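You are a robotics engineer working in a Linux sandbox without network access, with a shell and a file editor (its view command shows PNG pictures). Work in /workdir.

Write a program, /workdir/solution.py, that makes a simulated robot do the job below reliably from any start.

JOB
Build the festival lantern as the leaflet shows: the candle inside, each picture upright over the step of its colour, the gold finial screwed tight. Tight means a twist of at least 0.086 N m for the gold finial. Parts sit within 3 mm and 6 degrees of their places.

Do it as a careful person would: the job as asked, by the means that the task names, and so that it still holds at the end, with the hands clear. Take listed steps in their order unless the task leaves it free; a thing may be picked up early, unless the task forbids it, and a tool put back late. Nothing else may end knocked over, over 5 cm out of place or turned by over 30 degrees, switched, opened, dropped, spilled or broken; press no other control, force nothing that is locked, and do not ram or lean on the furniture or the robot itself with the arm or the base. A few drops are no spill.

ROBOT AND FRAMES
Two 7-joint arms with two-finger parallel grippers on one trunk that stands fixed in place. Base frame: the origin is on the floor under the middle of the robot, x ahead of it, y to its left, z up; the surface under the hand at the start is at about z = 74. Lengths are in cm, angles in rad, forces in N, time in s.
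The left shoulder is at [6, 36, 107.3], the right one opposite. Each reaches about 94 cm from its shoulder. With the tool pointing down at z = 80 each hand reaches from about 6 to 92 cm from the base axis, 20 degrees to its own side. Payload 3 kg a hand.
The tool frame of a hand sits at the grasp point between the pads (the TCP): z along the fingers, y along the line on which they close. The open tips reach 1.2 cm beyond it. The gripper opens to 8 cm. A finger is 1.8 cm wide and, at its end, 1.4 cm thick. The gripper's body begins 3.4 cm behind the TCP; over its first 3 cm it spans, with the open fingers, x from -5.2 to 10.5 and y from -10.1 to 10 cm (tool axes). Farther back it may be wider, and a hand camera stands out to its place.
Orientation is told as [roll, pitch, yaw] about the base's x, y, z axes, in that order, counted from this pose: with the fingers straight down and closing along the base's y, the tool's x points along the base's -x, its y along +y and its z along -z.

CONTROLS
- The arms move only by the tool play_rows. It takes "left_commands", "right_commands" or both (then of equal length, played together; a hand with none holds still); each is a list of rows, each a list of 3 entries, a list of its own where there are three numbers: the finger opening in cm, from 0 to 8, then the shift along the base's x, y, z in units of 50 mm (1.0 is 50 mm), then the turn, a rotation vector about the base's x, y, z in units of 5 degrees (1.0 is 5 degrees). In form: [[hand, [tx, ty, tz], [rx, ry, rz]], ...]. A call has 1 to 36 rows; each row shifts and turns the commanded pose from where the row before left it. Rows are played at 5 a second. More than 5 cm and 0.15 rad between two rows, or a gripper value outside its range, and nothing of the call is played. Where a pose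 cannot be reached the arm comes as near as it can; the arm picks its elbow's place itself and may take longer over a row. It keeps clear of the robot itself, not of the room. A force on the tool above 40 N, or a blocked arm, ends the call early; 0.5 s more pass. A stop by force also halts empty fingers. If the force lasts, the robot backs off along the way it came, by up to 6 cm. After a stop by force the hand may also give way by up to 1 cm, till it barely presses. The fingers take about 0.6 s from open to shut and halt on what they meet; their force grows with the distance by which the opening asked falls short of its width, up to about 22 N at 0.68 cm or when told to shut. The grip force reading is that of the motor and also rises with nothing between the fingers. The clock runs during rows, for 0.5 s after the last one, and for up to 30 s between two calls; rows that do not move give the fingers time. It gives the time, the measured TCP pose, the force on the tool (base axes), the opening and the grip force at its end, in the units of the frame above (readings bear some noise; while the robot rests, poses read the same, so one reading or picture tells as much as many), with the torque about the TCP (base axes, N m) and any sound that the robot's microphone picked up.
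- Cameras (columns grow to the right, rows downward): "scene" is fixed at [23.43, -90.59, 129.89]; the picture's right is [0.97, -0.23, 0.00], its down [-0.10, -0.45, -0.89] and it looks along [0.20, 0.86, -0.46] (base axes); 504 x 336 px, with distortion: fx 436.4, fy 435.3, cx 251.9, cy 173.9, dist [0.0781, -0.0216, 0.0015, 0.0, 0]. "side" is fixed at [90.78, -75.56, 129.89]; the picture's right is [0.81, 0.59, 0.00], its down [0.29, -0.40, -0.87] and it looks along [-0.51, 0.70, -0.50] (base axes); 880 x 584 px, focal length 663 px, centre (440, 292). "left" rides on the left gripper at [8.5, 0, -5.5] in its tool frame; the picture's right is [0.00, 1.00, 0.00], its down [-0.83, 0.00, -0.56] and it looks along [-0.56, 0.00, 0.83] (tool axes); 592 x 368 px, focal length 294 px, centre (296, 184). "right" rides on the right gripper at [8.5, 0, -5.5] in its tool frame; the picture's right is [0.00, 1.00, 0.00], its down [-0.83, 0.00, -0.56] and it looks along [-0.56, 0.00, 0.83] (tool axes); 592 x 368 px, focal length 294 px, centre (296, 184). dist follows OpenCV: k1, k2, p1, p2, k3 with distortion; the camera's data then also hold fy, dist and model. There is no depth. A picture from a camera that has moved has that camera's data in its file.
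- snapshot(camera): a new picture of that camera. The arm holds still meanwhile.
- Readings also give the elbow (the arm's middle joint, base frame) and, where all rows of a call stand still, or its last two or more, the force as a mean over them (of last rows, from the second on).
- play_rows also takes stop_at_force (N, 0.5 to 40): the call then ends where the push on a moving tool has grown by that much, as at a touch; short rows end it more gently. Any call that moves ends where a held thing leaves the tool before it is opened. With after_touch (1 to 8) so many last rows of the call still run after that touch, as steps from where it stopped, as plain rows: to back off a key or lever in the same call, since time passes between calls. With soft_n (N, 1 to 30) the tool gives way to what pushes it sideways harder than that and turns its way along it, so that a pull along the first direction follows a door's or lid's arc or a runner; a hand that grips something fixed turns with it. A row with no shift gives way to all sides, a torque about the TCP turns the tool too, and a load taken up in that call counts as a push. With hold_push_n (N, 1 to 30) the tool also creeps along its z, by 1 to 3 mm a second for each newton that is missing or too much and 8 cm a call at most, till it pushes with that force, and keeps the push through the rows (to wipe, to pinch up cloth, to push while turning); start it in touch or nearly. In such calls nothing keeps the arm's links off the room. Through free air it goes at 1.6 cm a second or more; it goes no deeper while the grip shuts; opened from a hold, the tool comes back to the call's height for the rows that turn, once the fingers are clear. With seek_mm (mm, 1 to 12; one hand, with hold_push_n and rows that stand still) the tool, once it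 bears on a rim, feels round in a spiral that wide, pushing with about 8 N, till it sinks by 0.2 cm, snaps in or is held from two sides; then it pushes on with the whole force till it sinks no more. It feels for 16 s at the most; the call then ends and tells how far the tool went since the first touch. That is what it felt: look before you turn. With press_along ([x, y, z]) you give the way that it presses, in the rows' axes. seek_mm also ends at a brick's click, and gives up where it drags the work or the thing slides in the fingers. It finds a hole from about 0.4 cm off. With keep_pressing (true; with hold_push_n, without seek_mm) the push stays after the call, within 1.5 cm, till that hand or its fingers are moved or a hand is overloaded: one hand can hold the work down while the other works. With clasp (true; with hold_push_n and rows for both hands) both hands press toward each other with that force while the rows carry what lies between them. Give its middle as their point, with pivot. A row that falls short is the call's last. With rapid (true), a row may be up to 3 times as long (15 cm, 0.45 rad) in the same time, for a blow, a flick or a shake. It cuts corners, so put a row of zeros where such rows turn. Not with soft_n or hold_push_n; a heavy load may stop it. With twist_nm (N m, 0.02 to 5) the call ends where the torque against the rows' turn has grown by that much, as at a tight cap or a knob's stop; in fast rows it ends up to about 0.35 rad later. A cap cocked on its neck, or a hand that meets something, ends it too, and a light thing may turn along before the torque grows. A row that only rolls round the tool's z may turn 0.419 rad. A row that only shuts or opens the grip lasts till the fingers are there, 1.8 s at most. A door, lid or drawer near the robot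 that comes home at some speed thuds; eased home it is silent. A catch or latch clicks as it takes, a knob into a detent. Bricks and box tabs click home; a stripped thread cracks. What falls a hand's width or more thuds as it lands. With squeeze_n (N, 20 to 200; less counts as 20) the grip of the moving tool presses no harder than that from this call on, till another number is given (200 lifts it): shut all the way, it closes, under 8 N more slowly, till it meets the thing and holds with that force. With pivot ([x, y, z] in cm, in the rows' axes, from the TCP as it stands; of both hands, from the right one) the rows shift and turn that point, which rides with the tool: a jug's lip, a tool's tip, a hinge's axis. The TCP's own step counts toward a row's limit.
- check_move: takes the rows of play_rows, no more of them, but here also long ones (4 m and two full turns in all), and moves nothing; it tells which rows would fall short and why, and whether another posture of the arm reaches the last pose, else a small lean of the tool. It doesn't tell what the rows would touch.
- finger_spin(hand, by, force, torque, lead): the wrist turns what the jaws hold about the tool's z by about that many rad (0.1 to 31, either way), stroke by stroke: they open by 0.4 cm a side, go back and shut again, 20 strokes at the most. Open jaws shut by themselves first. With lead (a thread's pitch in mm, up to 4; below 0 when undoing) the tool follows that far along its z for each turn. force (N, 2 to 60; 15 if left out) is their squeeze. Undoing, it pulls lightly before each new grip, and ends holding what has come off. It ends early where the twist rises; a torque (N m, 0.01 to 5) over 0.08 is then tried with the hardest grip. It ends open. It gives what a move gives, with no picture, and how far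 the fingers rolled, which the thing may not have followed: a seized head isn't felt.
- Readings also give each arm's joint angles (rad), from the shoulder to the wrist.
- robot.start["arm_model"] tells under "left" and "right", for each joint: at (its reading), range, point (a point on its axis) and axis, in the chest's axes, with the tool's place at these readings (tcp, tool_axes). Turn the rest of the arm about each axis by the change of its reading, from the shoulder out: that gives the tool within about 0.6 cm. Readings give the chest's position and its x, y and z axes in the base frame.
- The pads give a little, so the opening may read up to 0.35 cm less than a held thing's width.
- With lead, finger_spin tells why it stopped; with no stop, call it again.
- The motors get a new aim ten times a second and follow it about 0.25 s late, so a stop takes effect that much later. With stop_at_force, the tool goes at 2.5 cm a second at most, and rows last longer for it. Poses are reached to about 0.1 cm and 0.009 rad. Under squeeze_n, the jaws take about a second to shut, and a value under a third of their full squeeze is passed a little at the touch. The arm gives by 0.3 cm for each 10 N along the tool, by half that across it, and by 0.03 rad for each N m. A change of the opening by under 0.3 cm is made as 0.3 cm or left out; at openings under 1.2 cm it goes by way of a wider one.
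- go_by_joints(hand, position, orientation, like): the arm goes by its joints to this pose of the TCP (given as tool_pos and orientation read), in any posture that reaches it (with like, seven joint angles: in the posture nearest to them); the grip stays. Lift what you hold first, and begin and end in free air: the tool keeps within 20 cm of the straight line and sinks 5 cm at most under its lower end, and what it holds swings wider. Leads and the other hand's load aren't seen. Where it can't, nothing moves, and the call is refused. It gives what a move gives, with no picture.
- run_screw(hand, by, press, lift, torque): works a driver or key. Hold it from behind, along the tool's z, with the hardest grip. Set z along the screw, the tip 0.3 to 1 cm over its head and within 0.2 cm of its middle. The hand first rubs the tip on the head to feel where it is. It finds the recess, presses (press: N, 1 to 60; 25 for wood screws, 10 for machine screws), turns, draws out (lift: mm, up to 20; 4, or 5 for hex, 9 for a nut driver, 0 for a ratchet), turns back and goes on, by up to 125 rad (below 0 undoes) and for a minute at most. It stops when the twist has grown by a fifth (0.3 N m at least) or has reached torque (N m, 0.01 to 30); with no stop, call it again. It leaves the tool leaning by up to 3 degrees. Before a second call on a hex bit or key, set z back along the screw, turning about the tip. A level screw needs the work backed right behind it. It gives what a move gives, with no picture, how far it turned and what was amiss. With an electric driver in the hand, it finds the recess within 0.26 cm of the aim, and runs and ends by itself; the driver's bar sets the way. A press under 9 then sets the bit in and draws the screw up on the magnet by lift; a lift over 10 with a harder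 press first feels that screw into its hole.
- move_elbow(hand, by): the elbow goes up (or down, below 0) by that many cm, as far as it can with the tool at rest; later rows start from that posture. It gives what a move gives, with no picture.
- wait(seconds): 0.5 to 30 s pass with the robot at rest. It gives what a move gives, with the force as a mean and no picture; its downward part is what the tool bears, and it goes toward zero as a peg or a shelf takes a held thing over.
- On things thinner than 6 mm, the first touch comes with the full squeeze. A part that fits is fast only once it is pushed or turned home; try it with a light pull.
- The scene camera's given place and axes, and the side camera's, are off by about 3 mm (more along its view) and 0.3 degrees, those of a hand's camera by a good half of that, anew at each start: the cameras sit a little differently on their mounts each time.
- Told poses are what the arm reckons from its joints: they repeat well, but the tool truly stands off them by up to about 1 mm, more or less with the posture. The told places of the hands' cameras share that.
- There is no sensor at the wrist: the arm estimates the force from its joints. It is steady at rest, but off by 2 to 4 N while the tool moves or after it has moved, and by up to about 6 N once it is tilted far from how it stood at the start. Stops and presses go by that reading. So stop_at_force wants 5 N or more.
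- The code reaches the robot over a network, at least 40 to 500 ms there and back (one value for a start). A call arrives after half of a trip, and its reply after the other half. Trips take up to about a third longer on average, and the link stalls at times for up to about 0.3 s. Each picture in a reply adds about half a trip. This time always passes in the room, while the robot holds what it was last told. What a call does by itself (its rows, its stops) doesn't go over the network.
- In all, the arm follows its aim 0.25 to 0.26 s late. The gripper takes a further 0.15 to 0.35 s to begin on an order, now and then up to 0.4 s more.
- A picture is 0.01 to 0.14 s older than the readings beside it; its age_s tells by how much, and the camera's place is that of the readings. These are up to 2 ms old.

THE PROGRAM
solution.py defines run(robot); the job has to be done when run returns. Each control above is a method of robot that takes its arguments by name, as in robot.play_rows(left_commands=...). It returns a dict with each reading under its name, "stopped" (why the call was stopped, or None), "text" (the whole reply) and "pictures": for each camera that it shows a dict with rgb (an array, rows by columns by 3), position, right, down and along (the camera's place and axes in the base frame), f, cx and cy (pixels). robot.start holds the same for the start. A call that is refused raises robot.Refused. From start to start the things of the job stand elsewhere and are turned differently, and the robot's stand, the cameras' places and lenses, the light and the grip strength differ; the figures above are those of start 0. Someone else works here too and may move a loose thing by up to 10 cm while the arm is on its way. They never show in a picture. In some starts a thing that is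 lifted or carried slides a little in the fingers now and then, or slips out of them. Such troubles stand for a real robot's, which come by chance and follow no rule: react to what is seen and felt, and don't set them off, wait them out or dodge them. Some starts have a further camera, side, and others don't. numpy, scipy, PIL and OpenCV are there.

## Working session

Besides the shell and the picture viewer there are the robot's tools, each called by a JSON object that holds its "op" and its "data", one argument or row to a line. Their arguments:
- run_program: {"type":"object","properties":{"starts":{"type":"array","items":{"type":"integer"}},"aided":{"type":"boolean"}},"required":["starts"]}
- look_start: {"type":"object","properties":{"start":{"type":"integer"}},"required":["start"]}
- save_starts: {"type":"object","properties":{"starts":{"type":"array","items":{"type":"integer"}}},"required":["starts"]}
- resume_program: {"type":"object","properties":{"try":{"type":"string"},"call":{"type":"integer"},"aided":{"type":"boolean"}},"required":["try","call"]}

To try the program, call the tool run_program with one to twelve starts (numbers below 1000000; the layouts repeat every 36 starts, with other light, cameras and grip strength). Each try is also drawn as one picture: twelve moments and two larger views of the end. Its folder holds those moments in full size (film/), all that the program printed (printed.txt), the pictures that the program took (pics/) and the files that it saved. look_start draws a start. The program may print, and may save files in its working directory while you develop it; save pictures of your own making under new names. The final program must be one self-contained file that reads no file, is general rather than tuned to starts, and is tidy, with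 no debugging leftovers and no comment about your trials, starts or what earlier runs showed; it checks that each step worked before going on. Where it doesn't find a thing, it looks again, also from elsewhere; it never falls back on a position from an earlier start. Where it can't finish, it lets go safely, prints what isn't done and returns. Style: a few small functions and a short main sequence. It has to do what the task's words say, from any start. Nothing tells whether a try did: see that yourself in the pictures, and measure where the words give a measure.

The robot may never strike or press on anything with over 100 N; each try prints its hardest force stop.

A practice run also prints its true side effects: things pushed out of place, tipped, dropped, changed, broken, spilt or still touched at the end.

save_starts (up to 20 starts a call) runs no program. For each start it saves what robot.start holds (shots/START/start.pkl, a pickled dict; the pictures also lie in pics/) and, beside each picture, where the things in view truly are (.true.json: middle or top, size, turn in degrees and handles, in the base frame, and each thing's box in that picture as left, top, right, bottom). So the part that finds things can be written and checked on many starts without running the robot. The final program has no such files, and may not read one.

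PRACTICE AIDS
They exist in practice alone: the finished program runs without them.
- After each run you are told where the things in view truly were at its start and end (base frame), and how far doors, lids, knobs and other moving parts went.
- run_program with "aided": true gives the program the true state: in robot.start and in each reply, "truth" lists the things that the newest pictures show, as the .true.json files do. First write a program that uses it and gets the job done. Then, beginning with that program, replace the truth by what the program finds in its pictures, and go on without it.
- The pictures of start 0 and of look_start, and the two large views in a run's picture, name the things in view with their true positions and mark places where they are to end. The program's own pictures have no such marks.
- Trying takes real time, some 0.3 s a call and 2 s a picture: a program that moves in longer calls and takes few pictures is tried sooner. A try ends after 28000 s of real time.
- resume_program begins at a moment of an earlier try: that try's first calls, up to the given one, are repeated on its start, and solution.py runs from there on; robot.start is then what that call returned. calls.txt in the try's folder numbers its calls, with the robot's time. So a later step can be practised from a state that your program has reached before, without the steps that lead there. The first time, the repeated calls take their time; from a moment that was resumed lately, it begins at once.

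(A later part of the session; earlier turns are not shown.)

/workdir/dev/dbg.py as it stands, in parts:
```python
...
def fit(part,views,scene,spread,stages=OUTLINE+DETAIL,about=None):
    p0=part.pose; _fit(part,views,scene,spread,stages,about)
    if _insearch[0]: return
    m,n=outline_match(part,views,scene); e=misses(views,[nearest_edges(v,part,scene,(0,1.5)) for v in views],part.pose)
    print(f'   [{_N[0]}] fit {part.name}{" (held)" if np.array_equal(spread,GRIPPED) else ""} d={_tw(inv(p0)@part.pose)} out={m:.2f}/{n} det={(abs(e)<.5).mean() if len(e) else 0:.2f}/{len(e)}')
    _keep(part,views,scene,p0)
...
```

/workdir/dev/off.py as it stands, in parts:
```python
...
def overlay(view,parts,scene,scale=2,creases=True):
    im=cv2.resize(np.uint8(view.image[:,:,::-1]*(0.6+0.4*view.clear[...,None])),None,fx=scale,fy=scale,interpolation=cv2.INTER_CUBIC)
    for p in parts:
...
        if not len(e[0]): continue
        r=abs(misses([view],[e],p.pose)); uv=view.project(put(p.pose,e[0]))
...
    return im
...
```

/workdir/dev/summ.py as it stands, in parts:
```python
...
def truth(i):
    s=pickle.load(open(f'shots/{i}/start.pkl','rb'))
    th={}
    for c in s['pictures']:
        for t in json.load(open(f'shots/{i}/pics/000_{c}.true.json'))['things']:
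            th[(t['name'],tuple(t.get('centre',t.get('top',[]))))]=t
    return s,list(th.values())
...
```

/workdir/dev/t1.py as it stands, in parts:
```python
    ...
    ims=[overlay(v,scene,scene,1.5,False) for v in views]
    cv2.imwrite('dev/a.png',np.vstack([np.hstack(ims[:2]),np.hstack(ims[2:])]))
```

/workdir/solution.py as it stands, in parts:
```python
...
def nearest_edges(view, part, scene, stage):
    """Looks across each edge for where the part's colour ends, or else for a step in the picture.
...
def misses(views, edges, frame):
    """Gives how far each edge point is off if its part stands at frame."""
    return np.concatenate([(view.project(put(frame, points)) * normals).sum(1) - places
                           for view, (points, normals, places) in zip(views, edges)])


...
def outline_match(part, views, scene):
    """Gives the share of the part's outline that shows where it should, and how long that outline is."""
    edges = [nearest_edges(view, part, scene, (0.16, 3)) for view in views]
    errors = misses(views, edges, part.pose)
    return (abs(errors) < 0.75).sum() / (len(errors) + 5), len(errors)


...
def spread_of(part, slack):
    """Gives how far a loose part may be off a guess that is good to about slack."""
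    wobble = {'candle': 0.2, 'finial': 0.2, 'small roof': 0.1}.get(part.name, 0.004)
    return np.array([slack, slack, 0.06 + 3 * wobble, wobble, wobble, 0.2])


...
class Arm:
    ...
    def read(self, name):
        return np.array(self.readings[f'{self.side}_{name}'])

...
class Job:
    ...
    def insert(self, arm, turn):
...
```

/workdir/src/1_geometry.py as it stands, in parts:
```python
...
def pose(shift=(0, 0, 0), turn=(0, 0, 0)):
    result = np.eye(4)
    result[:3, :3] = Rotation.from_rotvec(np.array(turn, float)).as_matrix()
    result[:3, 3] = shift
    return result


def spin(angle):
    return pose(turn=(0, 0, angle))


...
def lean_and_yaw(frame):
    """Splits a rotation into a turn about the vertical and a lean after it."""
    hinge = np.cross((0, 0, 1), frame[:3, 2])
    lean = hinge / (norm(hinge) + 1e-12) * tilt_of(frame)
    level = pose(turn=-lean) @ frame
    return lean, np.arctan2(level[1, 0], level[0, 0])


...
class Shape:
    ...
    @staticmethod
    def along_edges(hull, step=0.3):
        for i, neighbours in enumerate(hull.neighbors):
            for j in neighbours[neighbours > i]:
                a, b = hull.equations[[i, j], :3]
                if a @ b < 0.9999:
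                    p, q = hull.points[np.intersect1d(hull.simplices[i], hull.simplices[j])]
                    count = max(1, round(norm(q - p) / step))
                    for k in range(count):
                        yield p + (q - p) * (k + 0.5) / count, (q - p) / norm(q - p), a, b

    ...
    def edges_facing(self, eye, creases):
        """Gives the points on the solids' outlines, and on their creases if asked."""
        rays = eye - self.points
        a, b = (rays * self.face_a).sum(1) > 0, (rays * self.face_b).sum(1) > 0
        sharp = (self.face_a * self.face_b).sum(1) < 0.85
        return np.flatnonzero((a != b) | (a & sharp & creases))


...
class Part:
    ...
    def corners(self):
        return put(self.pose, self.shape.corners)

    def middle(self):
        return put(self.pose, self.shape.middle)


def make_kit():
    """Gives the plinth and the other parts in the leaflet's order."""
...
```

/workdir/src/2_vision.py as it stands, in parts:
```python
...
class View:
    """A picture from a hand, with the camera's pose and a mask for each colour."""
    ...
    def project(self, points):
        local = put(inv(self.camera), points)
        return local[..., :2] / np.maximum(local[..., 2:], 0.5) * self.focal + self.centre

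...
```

```bash
cd /workdir && cat dev/dbg.py dev/t_run.py dev/off.py dev/m.py dev/z.py; cat dev/summ.py; ls runs
```

```text
# ---- development only
import pickle as _pk, time as _tm, functools as _ft
np.set_printoptions(precision=3,suppress=True,linewidth=200)
_N=[0]; _pic=[0]
class _Rob:
    def __init__(s,r): s._r=r; s.start=r.start; s.Refused=r.Refused
    def __getattr__(s,n):
        f=getattr(s._r,n)
        def g(**k):
            r=f(**k); _N[0]+=1
            if n=='check_move' and 'short' in r['text']: print(f'   [{_N[0]}] check:',r['text'][:150])
            if r.get('stopped'): print(f'   [{_N[0]}] STOP',r['stopped'][:90],[r.get(h+'_wrist_force') for h in('left','right')])
            if n=='finger_spin' or 'twist_nm' in k or 'seek_mm' in k: print(f'   [{_N[0]}]',n,r['text'][:330].replace('\n',' | '))
            return r
        return g
def _tw(T): return np.r_[T[:3,3],turn_of(T)]
_fit=fit; _insearch=[0]; _shots={}
def fit(part,views,scene,spread,stages=OUTLINE+DETAIL,about=None):
    p0=part.pose; _fit(part,views,scene,spread,stages,about)
    if _insearch[0]: return
    m,n=outline_match(part,views,scene); e=misses(views,[nearest_edges(v,part,scene,(0,1.5)) for v in views],part.pose)
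    print(f'   [{_N[0]}] fit {part.name}{" (held)" if np.array_equal(spread,GRIPPED) else ""} d={_tw(inv(p0)@part.pose)} out={m:.2f}/{n} det={(abs(e)<.5).mean() if len(e) else 0:.2f}/{len(e)}')
    _keep(part,views,scene,p0)
def _keep(part,views,scene,p0):
    _shots.setdefault(_N[0],[]).append(dict(name=part.name,i=([_job.plinth]+_job.parts).index(part),before=p0,after=part.pose,poses=[p.pose for p in [_job.plinth]+_job.parts],views=[v.n for v in views],corr=[inv(v.told)@v.camera for v in views]))
_search=search
def search(part,views,scene,near=None):
    _insearch[0]=1; p0=part.pose; s=_search(part,views,scene,near); _insearch[0]=0
    print(f'   [{_N[0]}] search {part.name} {s:.2f} at {part.middle()} tilt {np.degrees(tilt_of(part.pose)):.1f} yaw {np.degrees(lean_and_yaw(part.pose)[1]):.1f}'); _keep(part,views,scene,p0); return s
_look=Arm.look; _views={}
def _look2(s):
    p=s.robot.snapshot(camera=s.side)['pictures'][s.side]; v=View(p,float(s.read('finger_gap')),s.correction); v.n=_N[0]
    _pk.dump((p,float(s.read('finger_gap'))),open(f'v{v.n:04d}.pkl','wb')); return v
Arm.look=_look2
def _log(cls,name,show):
    f=getattr(cls,name,None)
    if f is None: return
    def g(s,*a,**k):
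        try: r=f(s,*a,**k)
        except Setback as e: print(f'[{_N[0]}] {name} SETBACK {e}'); raise
        print(f'[{_N[0]}] {name}',show(s,r,*a)); return r
    setattr(cls,name,g)
def _desc(a,T): c=a.coordinates(T); return f'{c[:3].round(1)} lean {np.degrees(norm(c[3:6])):.0f} yaw {np.degrees(c[6]):.0f} strain {a.strain(T):.1f}'
_log(Job,'plan',lambda s,r,p,g,*a:f'{p.name}: {r[0].side} take {_desc(r[0],p.pose@r[1])} give {_desc(r[0],g@r[2]@r[1])}')
_log(Job,'calibrate',lambda s,r,a:f'{_tw(a.correction)} plinth {_tw(s.plinth.pose)}')
_log(Job,'pick',lambda s,r,a,*x:f"gap {a.read('finger_gap')} force {a.read('grip_force')}")
_log(Job,'line_up',lambda s,r,a,t:f"{r} off {_tw(inv(s.seat_of(a.load)@t)@a.load.pose)} f {a.read('wrist_force')}")
_log(Job,'lower',lambda s,r,a,*x:f"left {r:.2f} f {a.read('wrist_force')} tq {a.read('wrist_torque')}")
_log(Job,'check_seated',lambda s,r,a,p:f"{p.name} {_tw(inv(s.plinth.pose@p.seat)@p.pose)}")
def _ckpt(tag):
    _pk.dump(dict(n=_N[0],poses=[(p.pose,p.seated,p.seat) for p in [_job.plinth]+_job.parts],corr=[a.correction for a in _job.arms],op=[a.opening for a in _job.arms]),open(f'ck{_N[0]:04d}.pkl','wb')); print(f'=== checkpoint {_N[0]} {tag}')
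    _pk.dump(_shots,open('shots.pkl','wb'))
def _load(job,f):
    c=_pk.load(open(f,'rb')); _N[0]=c['n']
    for p,(a,b,st) in zip([job.plinth]+job.parts,c['poses']): p.pose,p.seated,p.seat=a,b,st
    for a,x,o in zip(job.arms,c['corr'],c['op']): a.correction,a.opening=x,o
_init=Job.__init__
def _init2(s,robot):
    global _job; _job=s; _init(s,robot)
Job.__init__=_init2
def run(robot):
    job=Job(_Rob(robot))
    try:
        for a in job.arms: a.move(at_height(a.tool(),110))
        job.survey([job.plinth,*job.parts])
        for a in job.arms: job.calibrate(a)
        _ckpt('calibrated')
        for p in job.parts[:-1]:
            job.install(p); _ckpt(p.name)
    finally: _pk.dump(_shots,open('shots.pkl','wb'))
import sys,glob,json,time,pickle; sys.path[:0]=['.','dev']
from solution import *
import solution as S
from summ import truth
np.set_printoptions(precision=2,suppress=True,linewidth=170)
def pic(f):
    p=json.load(open(f[:-4]+'.json')); p['rgb']=cv2.imread(f)[:,:,::-1]; return p
def overlay(view,parts,scene,scale=2,creases=True):
    im=cv2.resize(np.uint8(view.image[:,:,::-1]*(0.6+0.4*view.clear[...,None])),None,fx=scale,fy=scale,interpolation=cv2.INTER_CUBIC)
    for p in parts:
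        e=nearest_edges(view,p,scene,(0 if creases else .01,2))
        if not len(e[0]): continue
        r=abs(misses([view],[e],p.pose)); uv=view.project(put(p.pose,e[0]))
        for (u,v),x in zip((uv+.5)*scale,r): cv2.circle(im,(int(u),int(v)),1,(0,255,0) if x<.4 else (255,0,255),-1)
    return im
def nearest_truth(p,th):
    key={'top frame':'frame'}.get(p.name,p.name).replace(' panel',' picture')
    c=[t for t in th if key in t['name']]
    return min(c,key=lambda t:norm(np.array(t['centre'])-p.middle())) if c else None
import sys,cv2,numpy as np
# m.py out cols scale files...
out,cols,sc=sys.argv[1],int(sys.argv[2]),float(sys.argv[3])
ims=[]
for f in sys.argv[4:]:
    im=cv2.imread(f); im=cv2.resize(im,None,fx=sc,fy=sc,interpolation=cv2.INTER_CUBIC if sc>1 else cv2.INTER_AREA)
    cv2.putText(im,f.split('/')[-1][:-4],(5,18),0,0.55,(0,255,255),1,cv2.LINE_AA); ims.append(im)
H=max(i.shape[0] for i in ims);W=max(i.shape[1] for i in ims)
ims=[np.pad(i,((0,H-i.shape[0]),(0,W-i.shape[1]),(0,0))) for i in ims]
while len(ims)%cols: ims.append(np.zeros_like(ims[0]))
cv2.imwrite(out,np.vstack([np.hstack(ims[r:r+cols]) for r in range(0,len(ims),cols)]))
import sys,cv2,numpy as np
# z.py out  file:x0,y0,w,h:scale[:gain] ...
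out=sys.argv[1]; ims=[]
for a in sys.argv[2:]:
    p=a.split(':'); im=cv2.imread(p[0]); x,y,w,h=map(int,p[1].split(',')); k=int(p[2]); g=float(p[3]) if len(p)>3 else 1
    c=cv2.resize(im[y:y+h,x:x+w],None,fx=k,fy=k,interpolation=cv2.INTER_CUBIC); c=np.clip(c*g,0,255).astype(np.uint8)
    for u in range((x+9)//10*10,x+w,10): cv2.line(c,(int((u-x+.5)*k),0),(int((u-x+.5)*k),6),(255,255,255)); cv2.putText(c,str(u),(int((u-x)*k)-8,18),0,.35,(255,255,255))
    for v in range((y+9)//10*10,y+h,10): cv2.line(c,(0,int((v-y+.5)*k)),(6,int((v-y+.5)*k)),(255,255,255)); cv2.putText(c,str(v),(8,int((v-y+.5)*k)+4),0,.35,(255,255,255))
    ims.append(c)
H=max(i.shape[0] for i in ims);W=max(i.shape[1] for i in ims)
ims=[np.pad(i,((0,H-i.shape[0]),(0,W-i.shape[1]),(0,0))) for i in ims]
cols=2 if len(ims)>1 else 1
while len(ims)%cols: ims.append(np.zeros_like(ims[0]))
cv2.imwrite(out,np.vstack([np.hstack(ims[r:r+cols]) for r in range(0,len(ims),cols)]))
import pickle, json, glob, numpy as np
def truth(i):
    s=pickle.load(open(f'shots/{i}/start.pkl','rb'))
    th={}
    for c in s['pictures']:
        for t in json.load(open(f'shots/{i}/pics/000_{c}.true.json'))['things']:
            th[(t['name'],tuple(t.get('centre',t.get('top',[]))))]=t
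    return s,list(th.values())
if __name__=='__main__':
  for i in range(36):
    s,th=truth(i)
    print('==',i,len(s['pictures']), s['left_tool_pos'], s['right_tool_pos'], s['chest position'], s['chest axes'][0])
    o=[]
    for t in th:
        if 'size' not in t: o.append(str(t)); continue
        n=t['name']
        if n=='lantern post' and any(x.startswith('post') for x in o): continue
        if 'panel' in n and 'yellow' not in n: continue
        n=n.replace('lantern ','').replace('picture panel','').replace('green craft ','').replace('battery ','').replace('gold ','')
        o.append(f"{n} {t['centre']} {t['yaw']:.0f}"+(f" T{t['tilt']}" if t['tilt'] else ''))
    print('   ','; '.join(o))
003_start0
004_start0
005_start6
006_start0
007_start0
008_start3
009_start3
009_start4
009_start7
009_start9
010_start0
011_start1
011_start11
011_start14
011_start19
011_start2
011_start21
011_start31
011_start33
011_start34
011_start35
011_start6
011_start8
012_start7
```

```bash
cd /workdir && cat runs/012_start7/printed.txt; ls runs/012_start7 runs/012_start7/pics | head -80; cat runs/012_start7/calls.txt | tail -40 | cut -c1-200
```

```text
   [12] search large roof 1.71 at [ 58.691 -19.839  76.69 ] tilt 0.5 yaw 13.7
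   [12] search plinth 1.89 at [51.88   3.682 76.526] tilt 0.1 yaw -89.0
   [12] search top frame 1.81 at [54.071 21.428 79.457] tilt 0.4 yaw 1.0
   [12] search small roof 1.47 at [48.523 39.862 76.454] tilt 0.4 yaw 106.1
   [12] search candle 1.57 at [30.334 15.    78.003] tilt 0.9 yaw 8.5
   [12] search finial 1.70 at [30.977  2.186 76.938] tilt 2.9 yaw 2.4
   [12] search post 1.51 at [36.676 17.733 81.388] tilt 0.3 yaw 88.9
   [12] search post 1.47 at [36.477 29.774 81.38 ] tilt 0.3 yaw 92.5
   [12] search post 1.45 at [36.593 23.787 81.393] tilt 0.4 yaw 91.8
   [12] search post 1.36 at [36.354 36.319 81.396] tilt 0.3 yaw 91.7
   [12] search purple panel 1.19 at [ 36.419 -29.365  80.351] tilt 0.5 yaw -179.0
   [12] search orange panel 1.10 at [ 36.315 -23.725  80.455] tilt 0.1 yaw 1.0
   [12] search blue panel 1.12 at [ 36.266 -18.047  80.429] tilt 0.5 yaw 1.1
   [12] search yellow panel 1.33 at [ 36.189 -12.501  80.555] tilt 0.4 yaw 1.3
[21] calibrate [ 0.056 -0.26   0.002 -0.005 -0.    -0.001] plinth [51.906  3.618 75.035 -0.001  0.001 -1.554]
[30] calibrate [-0.064 -0.016 -0.169 -0.001 -0.    -0.   ] plinth [51.856  3.684 75.298 -0.001  0.002 -1.553]
=== checkpoint 30 calibrated
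[31] plan candle: right take [30.3 15.  78.3] lean 8 yaw 68 strain 0.9 give [51.9  3.7 79.6] lean 8 yaw 151 strain 0.4
   [36] search candle 1.64 at [30.273 15.115 77.842] tilt 1.3 yaw 48.7
[37] plan candle: right take [30.3 15.1 78. ] lean 0 yaw 60 strain 0.9 give [51.9  3.7 79.5] lean 0 yaw 61 strain 0.0
   [41] fit candle d=[ 0.039  0.074  0.054 -0.002  0.     0.01 ] out=0.87/78 det=0.47/100
[43] pick gap 3.74 force 22.2
   [44] fit candle (held) d=[ 0.102  0.167  0.01   0.043 -0.021  0.002] out=0.89/57 det=0.57/69
   [46] fit candle (held) d=[ 0.    -0.004  0.002 -0.001  0.004  0.001] out=0.87/55 det=0.52/69
   [46] fit plinth d=[ 0.053  0.002  0.018 -0.001 -0.    -0.   ] out=0.90/220 det=0.93/630
   [48] fit candle (held) d=[ 0.004  0.002 -0.     0.009 -0.007 -0.   ] out=0.90/56 det=0.52/69
   [48] fit plinth d=[-0.016  0.018  0.022  0.     0.001 -0.   ] out=0.89/214 det=0.93/641
   [50] fit candle (held) d=[-0.011 -0.007  0.005 -0.008  0.007 -0.001] out=0.85/57 det=0.57/69
   [50] fit plinth d=[-0.008  0.007 -0.024 -0.    -0.     0.   ] out=0.89/214 det=0.90/637
   [52] fit candle (held) d=[-0.006  0.018 -0.009  0.004  0.003  0.001] out=0.87/56 det=0.61/69
   [52] fit plinth d=[-0.007 -0.005  0.004  0.     0.    -0.001] out=0.89/217 det=0.91/639
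   [54] fit candle (held) d=[ 0.    -0.01   0.005 -0.002 -0.001  0.   ] out=0.87/56 det=0.58/69
   [54] fit plinth d=[-0.003 -0.003 -0.001  0.     0.     0.   ] out=0.89/216 det=0.92/639
[54] line_up 1.120295390805103 off [ 0.02   0.022  1.12  -0.003  0.001  0.004] f [ 0.7 -0.9  0.7]
[55] lower left 0.05 f [ 2.7 -1.8  4.7] tq [ 0.26 -0.09  0.07]
   [58] fit plinth d=[-0.004 -0.015  0.023 -0.    -0.001  0.   ] out=0.91/311 det=0.94/857
   [58] fit candle d=[ 0.109 -0.045  0.148  0.003 -0.033  0.003] out=0.88/78 det=0.83/112
[58] check_seated candle [ 0.109 -0.045  0.148  0.003 -0.033  0.003]
=== checkpoint 58 candle
   [59] check: left hand would fall short: row 6, 7 (row 6: the arm would meet the other arm; short by 18.4 cm and 0.017 rad; no clear posture reaches the last pose 
   [60] check: left hand would fall short: row 6, 7, 8, 9 (row 6: the arm would meet the other arm; short by 3.3 cm and 0.244 rad; no clear posture reaches the last 
   [61] check: left hand would fall short: row 6, 7 (row 6: the arm would meet the other arm; short by 19.4 cm and 0.035 rad; no clear posture reaches the last pose 
   [62] check: left hand would fall short: row 6, 7, 8, 9 (row 6: the arm would meet the other arm; short by 3.1 cm and 0.209 rad; no clear posture reaches the last 
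[63] plan post: right take [36.7 17.7 86.9] lean 0 yaw 89 strain 1.5 give [47.  -1.4 88.5] lean 0 yaw 91 strain 0.0
   [66] search post 1.25 at [36.721 17.966 81.374] tilt 0.2 yaw 83.0
   [67] check: left hand would fall short: row 2, 3, 4, 5, 6, 7 (row 2: the arm would meet the other arm; short by 10.1 cm and 0.524 rad; no clear posture reaches th
   [68] check: left hand would fall short: row 2, 3, 4, 5, 6, 7, 8, 9 (row 2: the arm would meet the other arm; short by 10.1 cm and 0.524 rad; no clear posture reac
   [69] check: left hand would fall short: row 1, 2, 3, 4, 5, 6, 7 (row 1: the arm would meet the other arm; short by 0.3 cm and 0.017 rad; another posture of the ar
   [70] check: left hand would fall short: row 2, 3, 4, 5, 6, 7, 8, 9 (row 2: the arm would meet the other arm; short by 10.1 cm and 0.524 rad; no clear posture reac
[71] plan post: right take [36.7 18.  86.9] lean 0 yaw 83 strain 1.6 give [47.  -1.4 88.5] lean 0 yaw 91 strain 0.0
   [75] fit post d=[-0.115  0.04   0.149 -0.001 -0.001  0.043] out=0.76/99 det=0.76/201
   [77] fit post d=[ 0.047  0.063 -0.01   0.005  0.     0.088] out=0.81/102 det=0.85/201
   [79] fit post d=[ 0.077 -0.01  -0.061 -0.001  0.003  0.012] out=0.83/101 det=0.88/203
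[81] pick SETBACK could not get hold of the post
Traceback (most recent call last):
  File "solution.py", line 971, in run
    job.install(p); _ckpt(p.name)
    ~~~~~~~~~~~^^^
  File "solution.py", line 896, in install
    self.pick(arm, part, grasp)
    ~~~~~~~~~^^^^^^^^^^^^^^^^^^
  File "solution.py", line 941, in g
    try: r=f(s,*a,**k)
           ~^^^^^^^^^^
  File "solution.py", line 828, in pick
    raise Setback(f'could not get hold of the {part.name}')
<run_path>.Setback: could not get hold of the post
runs/012_start7:
calls.txt
ck0030.pkl
ck0058.pkl
film
film.png
pics
printed.txt
shots.pkl
solution.py
v0005.pkl
v0007.pkl
v0010.pkl
v0012.pkl
v0015.pkl
v0017.pkl
v0019.pkl
v0021.pkl
v0024.pkl
v0026.pkl
v0028.pkl
v0030.pkl
v0034.pkl
v0036.pkl
v0041.pkl
v0044.pkl
v0046.pkl
v0048.pkl
v0050.pkl
v0052.pkl
v0054.pkl
v0058.pkl
v0066.pkl
v0075.pkl
v0077.pkl
v0079.pkl

runs/012_start7/pics:
000_left.json
000_left.png
000_right.json
000_right.png
000_scene.json
000_scene.png
000_side.json
000_side.png
006_left.json
006_left.png
008_left.json
008_left.png
012_right.json
012_right.png
014_right.json
014_right.png
018_left.json
018_left.png
021_left.json
021_left.png
023_left.json
023_left.png
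026_left.json
026_left.png
030_right.json
030_right.png
032_right.json
032_right.png
035_right.json
035_right.png
037_right.json
037_right.png
042_right.json
042_right.png
044_right.json
044_right.png
050_right.json
050_right.png
054_right.json
054_right.png
056_right.json
056_right.png
42 90.2 s play_rows
43 91.4 s play_rows
44 91.5 s snapshot
45 95.0 s play_rows
46 95.1 s snapshot
47 96.4 s play_rows
48 96.5 s snapshot
49 97.5 s play_rows
50 97.6 s snapshot
51 98.8 s play_rows
52 98.9 s snapshot
53 99.9 s play_rows
54 100.0 s snapshot
55 101.8 s play_rows
56 103.2 s play_rows
57 104.8 s play_rows
58 104.9 s snapshot
59 105.6 s check_move
60 105.7 s check_move
61 105.8 s check_move
62 105.9 s check_move
63 106.0 s check_move
64 108.8 s play_rows
65 110.2 s play_rows
66 110.2 s snapshot
67 111.0 s check_move
68 111.1 s check_move
69 111.2 s check_move
70 111.3 s check_move
71 111.4 s check_move
72 112.6 s play_rows
73 113.6 s play_rows
74 117.4 s play_rows
75 117.5 s snapshot
76 118.4 s play_rows
77 118.5 s snapshot
78 119.4 s play_rows
79 119.5 s snapshot
80 120.6 s play_rows
81 122.2 s play_rows
```

View /workdir/start0/pics/000_side.png

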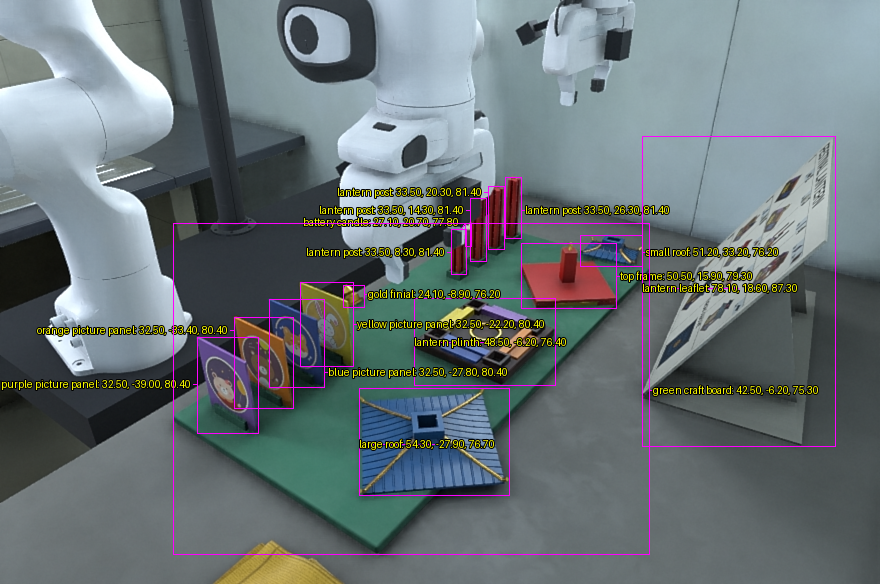

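```bash
cd /workdir && cat > dev/sh.py <<'EOF'
# sh.py run out scale call[:k][:crop]...  overlay of the fits made at a call
from off import *
def load(run,n,k=-1):
    shots=pickle.load(open(f'{run}/shots.pkl','rb')); s=shots[n][k]
    plinth,parts=make_kit(); allp=[plinth]+parts
    for p,x in zip(allp,s['poses']): p.pose=x
    views=[]
    for v,c in zip(s['views'],s['corr']):
        p,g=pickle.load(open(f'{run}/v{v:04d}.pkl','rb')); views.append(View(p,g,c))
    return s,allp[s['i']],views,[p for p in allp if p.pose is not None]
def crop(view,part,scene,size=640,raw=False,margin=15):
    uv=view.project(part.corners()); H,W=view.clear.shape
    x0,y0=np.maximum(uv.min(0)-margin,0).astype(int); x1,y1=np.minimum(uv.max(0)+margin,(W,H)).astype(int)
    if x1-x0<10 or y1-y0<10: x0,y0,x1,y1=0,0,W,H
    sc=max(1,min(8,int(size/max(x1-x0,y1-y0))))
    im=overlay(view,[] if raw else [part],scene,sc)
    return im[y0*sc:y1*sc,x0*sc:x1*sc]
def sheet(ims,out,cols):
    H=max(i.shape[0] for i in ims);W=max(i.shape[1] for i in ims)
    ims=[np.pad(i,((0,H-i.shape[0]+2),(0,W-i.shape[1]+2),(0,0))) for i in ims]
    while len(ims)%cols: ims.append(np.zeros_like(ims[0]))
    cv2.imwrite(out,np.vstack([np.hstack(ims[r:r+cols]) for r in range(0,len(ims),cols)]))
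if __name__=='__main__':
    run=glob.glob(f'runs/{sys.argv[1]}*')[0]; ims=[]
    for a in sys.argv[4:]:
        a=a.split(':'); s,part,views,scene=load(run,int(a[0]),int(a[1]) if len(a)>1 and a[1] else -1)
        for v in views:
            mode=a[2] if len(a)>2 else ''
            im=overlay(v,[part] if mode=='f' else scene if mode=='a' else [],scene,max(1,int(sys.argv[3])//592)) if mode in('f','a','w') else crop(v,part,scene,int(sys.argv[3]),mode=='r')
            im=np.ascontiguousarray(im); cv2.putText(im,f'{a[0]} {part.name}',(3,14),0,.5,(255,255,255),1,cv2.LINE_AA); ims.append(im)
    sheet(ims,'dev/a.png',int(sys.argv[2]))
EOF
python dev/sh.py 012 4 700 66 75 79 79::r
```

```text
(no output)
```

View /workdir/dev/a.png

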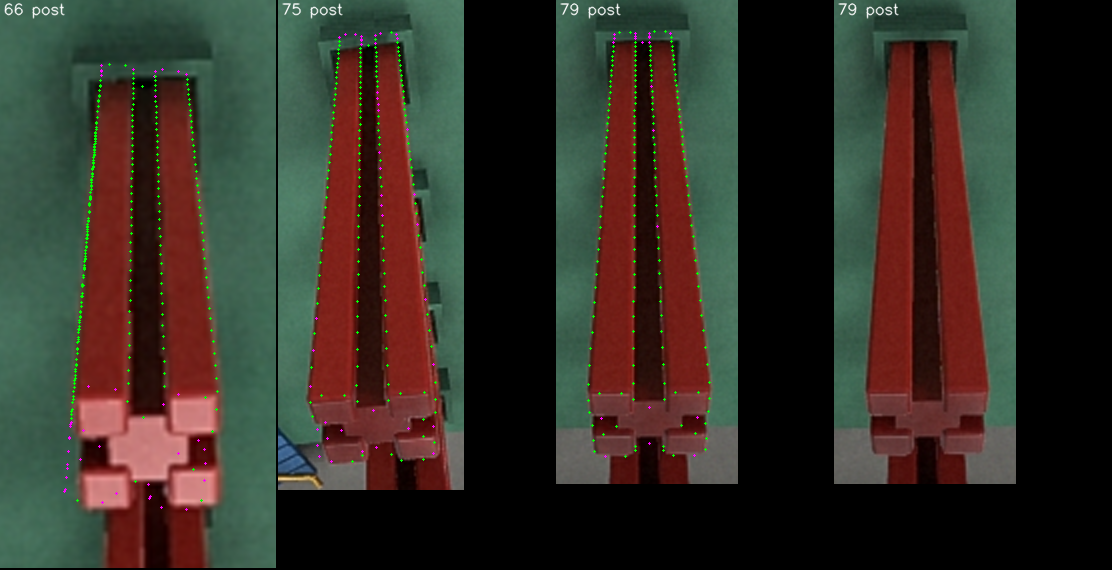

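```bash
cd /workdir && python - <<'EOF'
import re
s=open('src/1_geometry.py').read()
s=s.replace("""    def along_edges(hull, step=0.3):
""","""    def along_edges(hull):
""").replace("count = max(1, round(norm(q - p) / step))","count = max(1, round(5 * np.sqrt(norm(q - p))))")
s=s.replace("""        rays = eye - self.points
        a, b = (rays * self.face_a).sum(1) > 0, (rays * self.face_b).sum(1) > 0
        sharp = (self.face_a * self.face_b).sum(1) < 0.85
        return np.flatnonzero((a != b) | (a & sharp & creases))""","""        rays = (eye - self.points) / norm(eye - self.points, axis=1, keepdims=True)
        a, b = (rays * self.face_a).sum(1), (rays * self.face_b).sum(1)
        sharp = (self.face_a * self.face_b).sum(1) < 0.85
        return np.flatnonzero((a * b < 0) | ((np.minimum(a, b) > 0.1) & sharp & creases))""")
open('src/1_geometry.py','w').write(s)
EOF
cat > mk.sh <<'EOF'
cat src/[1-4]*.py dev/dbg.py ${1:-dev/t_run.py} > solution.py
EOF
sh mk.sh; cat > dev/t4.py <<'EOF'
from sh import *
S._insearch[0]=1
run='runs/012_start7'
pl,parts=make_kit(); print([(p.name,len(p.shape.points)) for p in [pl]+parts])
for n in (66,75,79):
    s,part,views,scene=load(run,n)
    for y0 in (-0.15,-0.08,0,0.08,0.15):
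        part.pose=pose((36.75,17.8,75.2))@spin(np.radians(91)+y0)
        fit(part,views,scene,spread_of(part,0.3))
        e=misses(views,[nearest_edges(v,part,scene,(0,1.5)) for v in views],part.pose)
        print(n,y0,part.middle(),round(np.degrees(lean_and_yaw(part.pose)[1]),1),(abs(e)<.5).mean().round(2),len(e),outline_match(part,views,scene))
EOF
python dev/t4.py; python - <<'EOF'
import sys; sys.path.insert(0,'dev')
from summ import truth
print([ [t['yaw'] for t in truth(i)[1] if t['name']=='lantern post'][:1] for i in range(36)])
print(truth(7)[1][:4])
EOF
```

```text
[('plinth', 1412), ('candle', 636), ('post', 336), ('post', 336), ('post', 336), ('post', 336), ('purple panel', 136), ('orange panel', 136), ('blue panel', 136), ('yellow panel', 136), ('top frame', 692), ('large roof', 512), ('small roof', 420), ('finial', 960)]
66 -0.15 [36.67 18.02 81.38] 86.5 0.6 126 (np.float64(0.7012987012987013), 72)
66 -0.08 [36.6  17.9  81.41] 91.5 0.74 126 (np.float64(0.7012987012987013), 72)
66 0 [36.62 18.13 81.28] 91.1 0.76 107 (np.float64(0.8571428571428571), 72)
66 0.08 [36.62 18.13 81.28] 91.1 0.76 107 (np.float64(0.8571428571428571), 72)
66 0.15 [36.6  18.12 81.29] 91.7 0.74 126 (np.float64(0.8441558441558441), 72)
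75 -0.15 [36.65 17.97 81.46] 89.6 0.72 125 (np.float64(0.6716417910447762), 62)
75 -0.08 [36.61 17.92 81.49] 91.1 0.74 149 (np.float64(0.7078651685393258), 84)
75 0 [36.61 17.89 81.49] 91.2 0.77 149 (np.float64(0.7111111111111111), 85)
75 0.08 [36.61 17.9  81.49] 91.4 0.72 150 (np.float64(0.7078651685393258), 84)
75 0.15 [36.61 17.88 81.5 ] 91.1 0.76 149 (np.float64(0.7222222222222222), 85)
79 -0.15 [36.72 17.93 81.46] 85.1 0.7 145 (np.float64(0.6521739130434783), 87)
79 -0.08 [36.64 17.98 81.42] 91.0 0.73 103 (np.float64(0.7333333333333333), 70)
79 0 [36.64 17.97 81.41] 90.9 0.75 103 (np.float64(0.7333333333333333), 70)
79 0.08 [36.64 17.97 81.41] 91.0 0.72 103 (np.float64(0.7333333333333333), 70)
79 0.15 [36.61 17.99 81.4 ] 93.2 0.71 123 (np.float64(0.7432432432432432), 69)
[[-90.0], [-89.0], [-89.0], [-90.0], [-90.0], [-91.0], [-90.0], [-89.0], [-92.0], [-89.0], [-90.0], [-91.0], [-90.0], [-90.0], [-90.0], [-90.0], [-90.0], [-90.0], [-90.0], [-91.0], [-90.0], [-90.0], [-91.0], [-90.0], [-90.0], [-91.0], [-88.0], [-90.0], [-89.0], [-89.0], [-90.0], [-90.0], [-92.0], [-91.0], [-91.0], [-90.0]]
[{'name': 'lantern plinth', 'centre': [51.9, 3.6, 76.4], 'size': [15.0, 15.0, 2.4], 'yaw': -89.0, 'tilt': 0, 'foot_top_z': [75.2, 77.6], 'box': [445, 324, 606, 402]}, {'name': 'battery candle', 'centre': [30.3, 15.0, 77.8], 'size': [3.8, 3.8, 5.3], 'yaw': 27.0, 'tilt': 0, 'foot_top_z': [75.2, 80.5], 'box': [423, 277, 448, 314]}, {'name': 'lantern post', 'centre': [36.3, 35.8, 81.4], 'size': [1.8, 1.8, 12.4], 'yaw': -89.0, 'tilt': 0, 'foot_top_z': [75.2, 87.6], 'box': [527, 210, 543, 279]}, {'name': 'lantern post', 'centre': [36.4, 29.8, 81.4], 'size': [1.8, 1.8, 12.4], 'yaw': -89.0, 'tilt': 0, 'foot_top_z': [75.2, 87.6], 'box': [510, 217, 527, 288]}]
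```

```bash
cd /workdir && cat > dev/t4.py <<'EOF'
from sh import *
S._insearch[0]=1
run='runs/012_start7'; ims=[]
for n in (66,75,79):
    s,part,views,scene=load(run,n)
    part.pose=pose((36.61,17.8,75.2))@spin(np.radians(91))
    ims.append(crop(views[0],part,scene,900))
    fit(part,views,scene,spread_of(part,0.3)); print(part.middle(), views[0].camera[:3,3])
    ims.append(crop(views[0],part,scene,900))
sheet(ims,'dev/a.png',6)
EOF
python dev/t4.py
```

```text
[36.62 18.13 81.28] [36.62  9.2  99.65]
[36.61 17.92 81.49] [35.74  9.43 92.56]
[36.64 17.97 81.41] [36.87  9.23 92.57]
```

View /workdir/dev/a.png

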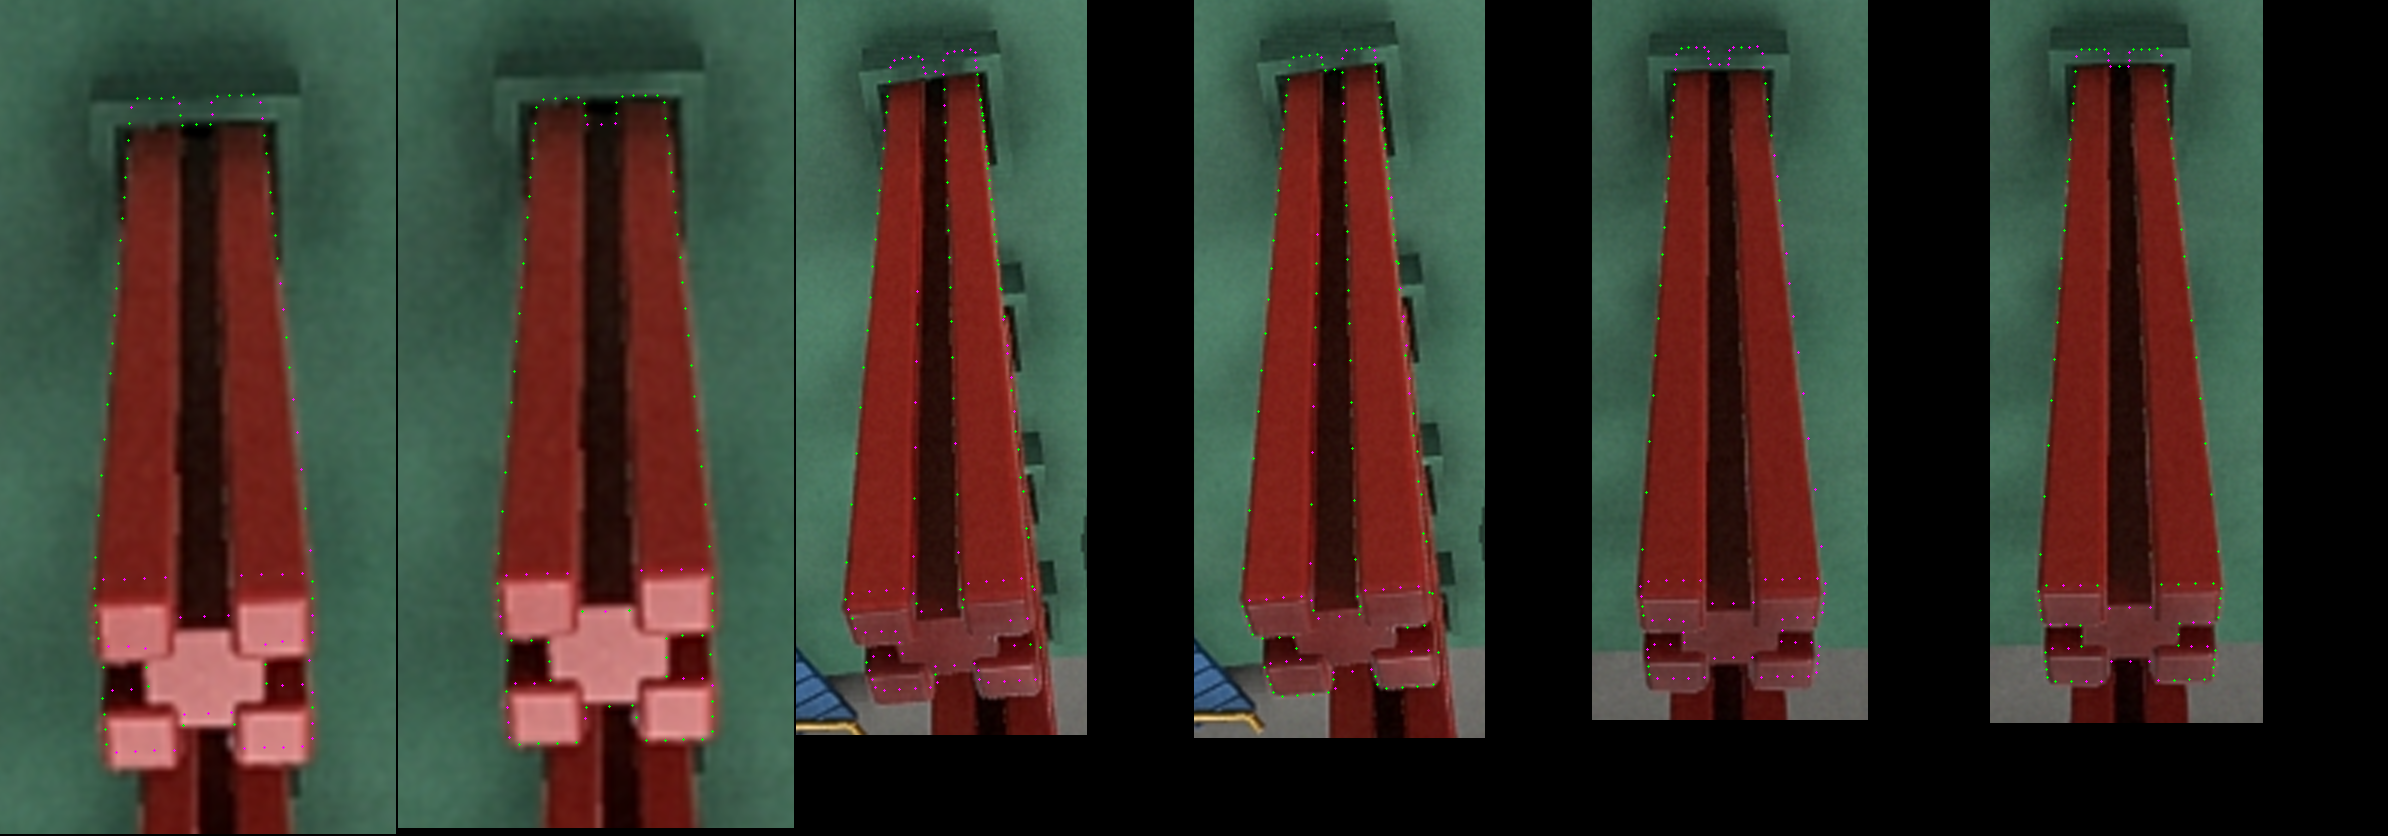

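```bash
cd /workdir && python - <<'EOF'
import sys; sys.path.insert(0,'dev')
from summ import truth
for t in truth(7)[1]: print({k:v for k,v in t.items() if k!='box'})
EOF
cat runs/012_start7/pics/056_right.json; ls runs/012_start7/pics | tail -20; ls runs/012_start7/film
```

```text
{'name': 'lantern plinth', 'centre': [51.9, 3.6, 76.4], 'size': [15.0, 15.0, 2.4], 'yaw': -89.0, 'tilt': 0, 'foot_top_z': [75.2, 77.6]}
{'name': 'battery candle', 'centre': [30.3, 15.0, 77.8], 'size': [3.8, 3.8, 5.3], 'yaw': 27.0, 'tilt': 0, 'foot_top_z': [75.2, 80.5]}
{'name': 'lantern post', 'centre': [36.3, 35.8, 81.4], 'size': [1.8, 1.8, 12.4], 'yaw': -89.0, 'tilt': 0, 'foot_top_z': [75.2, 87.6]}
{'name': 'lantern post', 'centre': [36.4, 29.8, 81.4], 'size': [1.8, 1.8, 12.4], 'yaw': -89.0, 'tilt': 0, 'foot_top_z': [75.2, 87.6]}
{'name': 'lantern post', 'centre': [36.5, 23.8, 81.4], 'size': [1.8, 1.8, 12.4], 'yaw': -89.0, 'tilt': 0, 'foot_top_z': [75.2, 87.6]}
{'name': 'lantern post', 'centre': [36.7, 17.8, 81.4], 'size': [1.8, 1.8, 12.4], 'yaw': -89.0, 'tilt': 0, 'foot_top_z': [75.2, 87.6]}
{'name': 'yellow picture panel', 'centre': [36.2, -12.7, 80.4], 'size': [8.8, 0.3, 10.5], 'yaw': 1.0, 'tilt': 0, 'foot_top_z': [75.2, 85.7]}
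{'name': 'blue picture panel', 'centre': [36.3, -18.3, 80.4], 'size': [8.8, 0.3, 10.5], 'yaw': 1.0, 'tilt': 0, 'foot_top_z': [75.2, 85.7]}
{'name': 'orange picture panel', 'centre': [36.4, -23.9, 80.4], 'size': [8.8, 0.3, 10.5], 'yaw': 1.0, 'tilt': 0, 'foot_top_z': [75.2, 85.7]}
{'name': 'purple picture panel', 'centre': [36.5, -29.5, 80.4], 'size': [8.8, 0.3, 10.5], 'yaw': 1.0, 'tilt': 0, 'foot_top_z': [75.2, 85.7]}
{'name': 'top frame', 'centre': [54.1, 21.4, 79.3], 'size': [13.0, 13.0, 8.2], 'yaw': -89.0, 'tilt': 0, 'foot_top_z': [75.2, 83.3]}
{'name': 'large roof', 'centre': [58.7, -20.0, 76.7], 'size': [15.6, 15.6, 3.0], 'yaw': -76.0, 'tilt': 0, 'foot_top_z': [75.2, 78.2]}
{'name': 'small roof', 'centre': [48.5, 39.9, 76.6], 'size': [9.2, 9.2, 2.8], 'yaw': -74.0, 'tilt': 0, 'foot_top_z': [75.2, 78.0]}
{'name': 'gold finial', 'centre': [30.9, 2.1, 76.8], 'size': [3.2, 3.4, 3.2], 'yaw': -39.0, 'tilt': 0, 'foot_top_z': [75.2, 78.4]}
{'name': 'lantern leaflet', 'centre': [80.3, 30.3, 87.3], 'size': [42.0, 19.3, 26.5], 'yaw': -99.0, 'tilt': 0, 'foot_top_z': [74.0, 100.5]}
{'name': 'green craft board', 'centre': [45.9, 3.5, 75.3], 'size': [74.0, 34.0, 2.6], 'yaw': -89.0, 'tilt': 0, 'foot_top_z': [74.0, 76.6]}
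{"position": [47.67, -3.47, 87.15], "right": [-0.8712, 0.4909, -0.0084], "down": [0.4136, 0.7431, 0.5259], "along": [0.2644, 0.4548, -0.8505], "f": 293.8, "cx": 296.0, "cy": 184.0, "age_s": 0.04}056_right.json
056_right.png
059_right.json
059_right.png
061_right.json
061_right.png
063_right.json
063_right.png
065_right.json
065_right.png
070_right.json
070_right.png
079_right.json
079_right.png
089_right.json
089_right.png
091_right.json
091_right.png
093_right.json
093_right.png
00_0s.png
01_5s.png
02_41s.png
03_47s.png
04_54s.png
05_69s.png
06_77s.png
07_90s.png
08_96s.png
09_102s.png
10_117s.png
11_122s.png
```

```bash
cd /workdir && python dev/sh.py 012 2 1184 79::w 66::w 44::f 54:1:a
```

```text
(no output)
```

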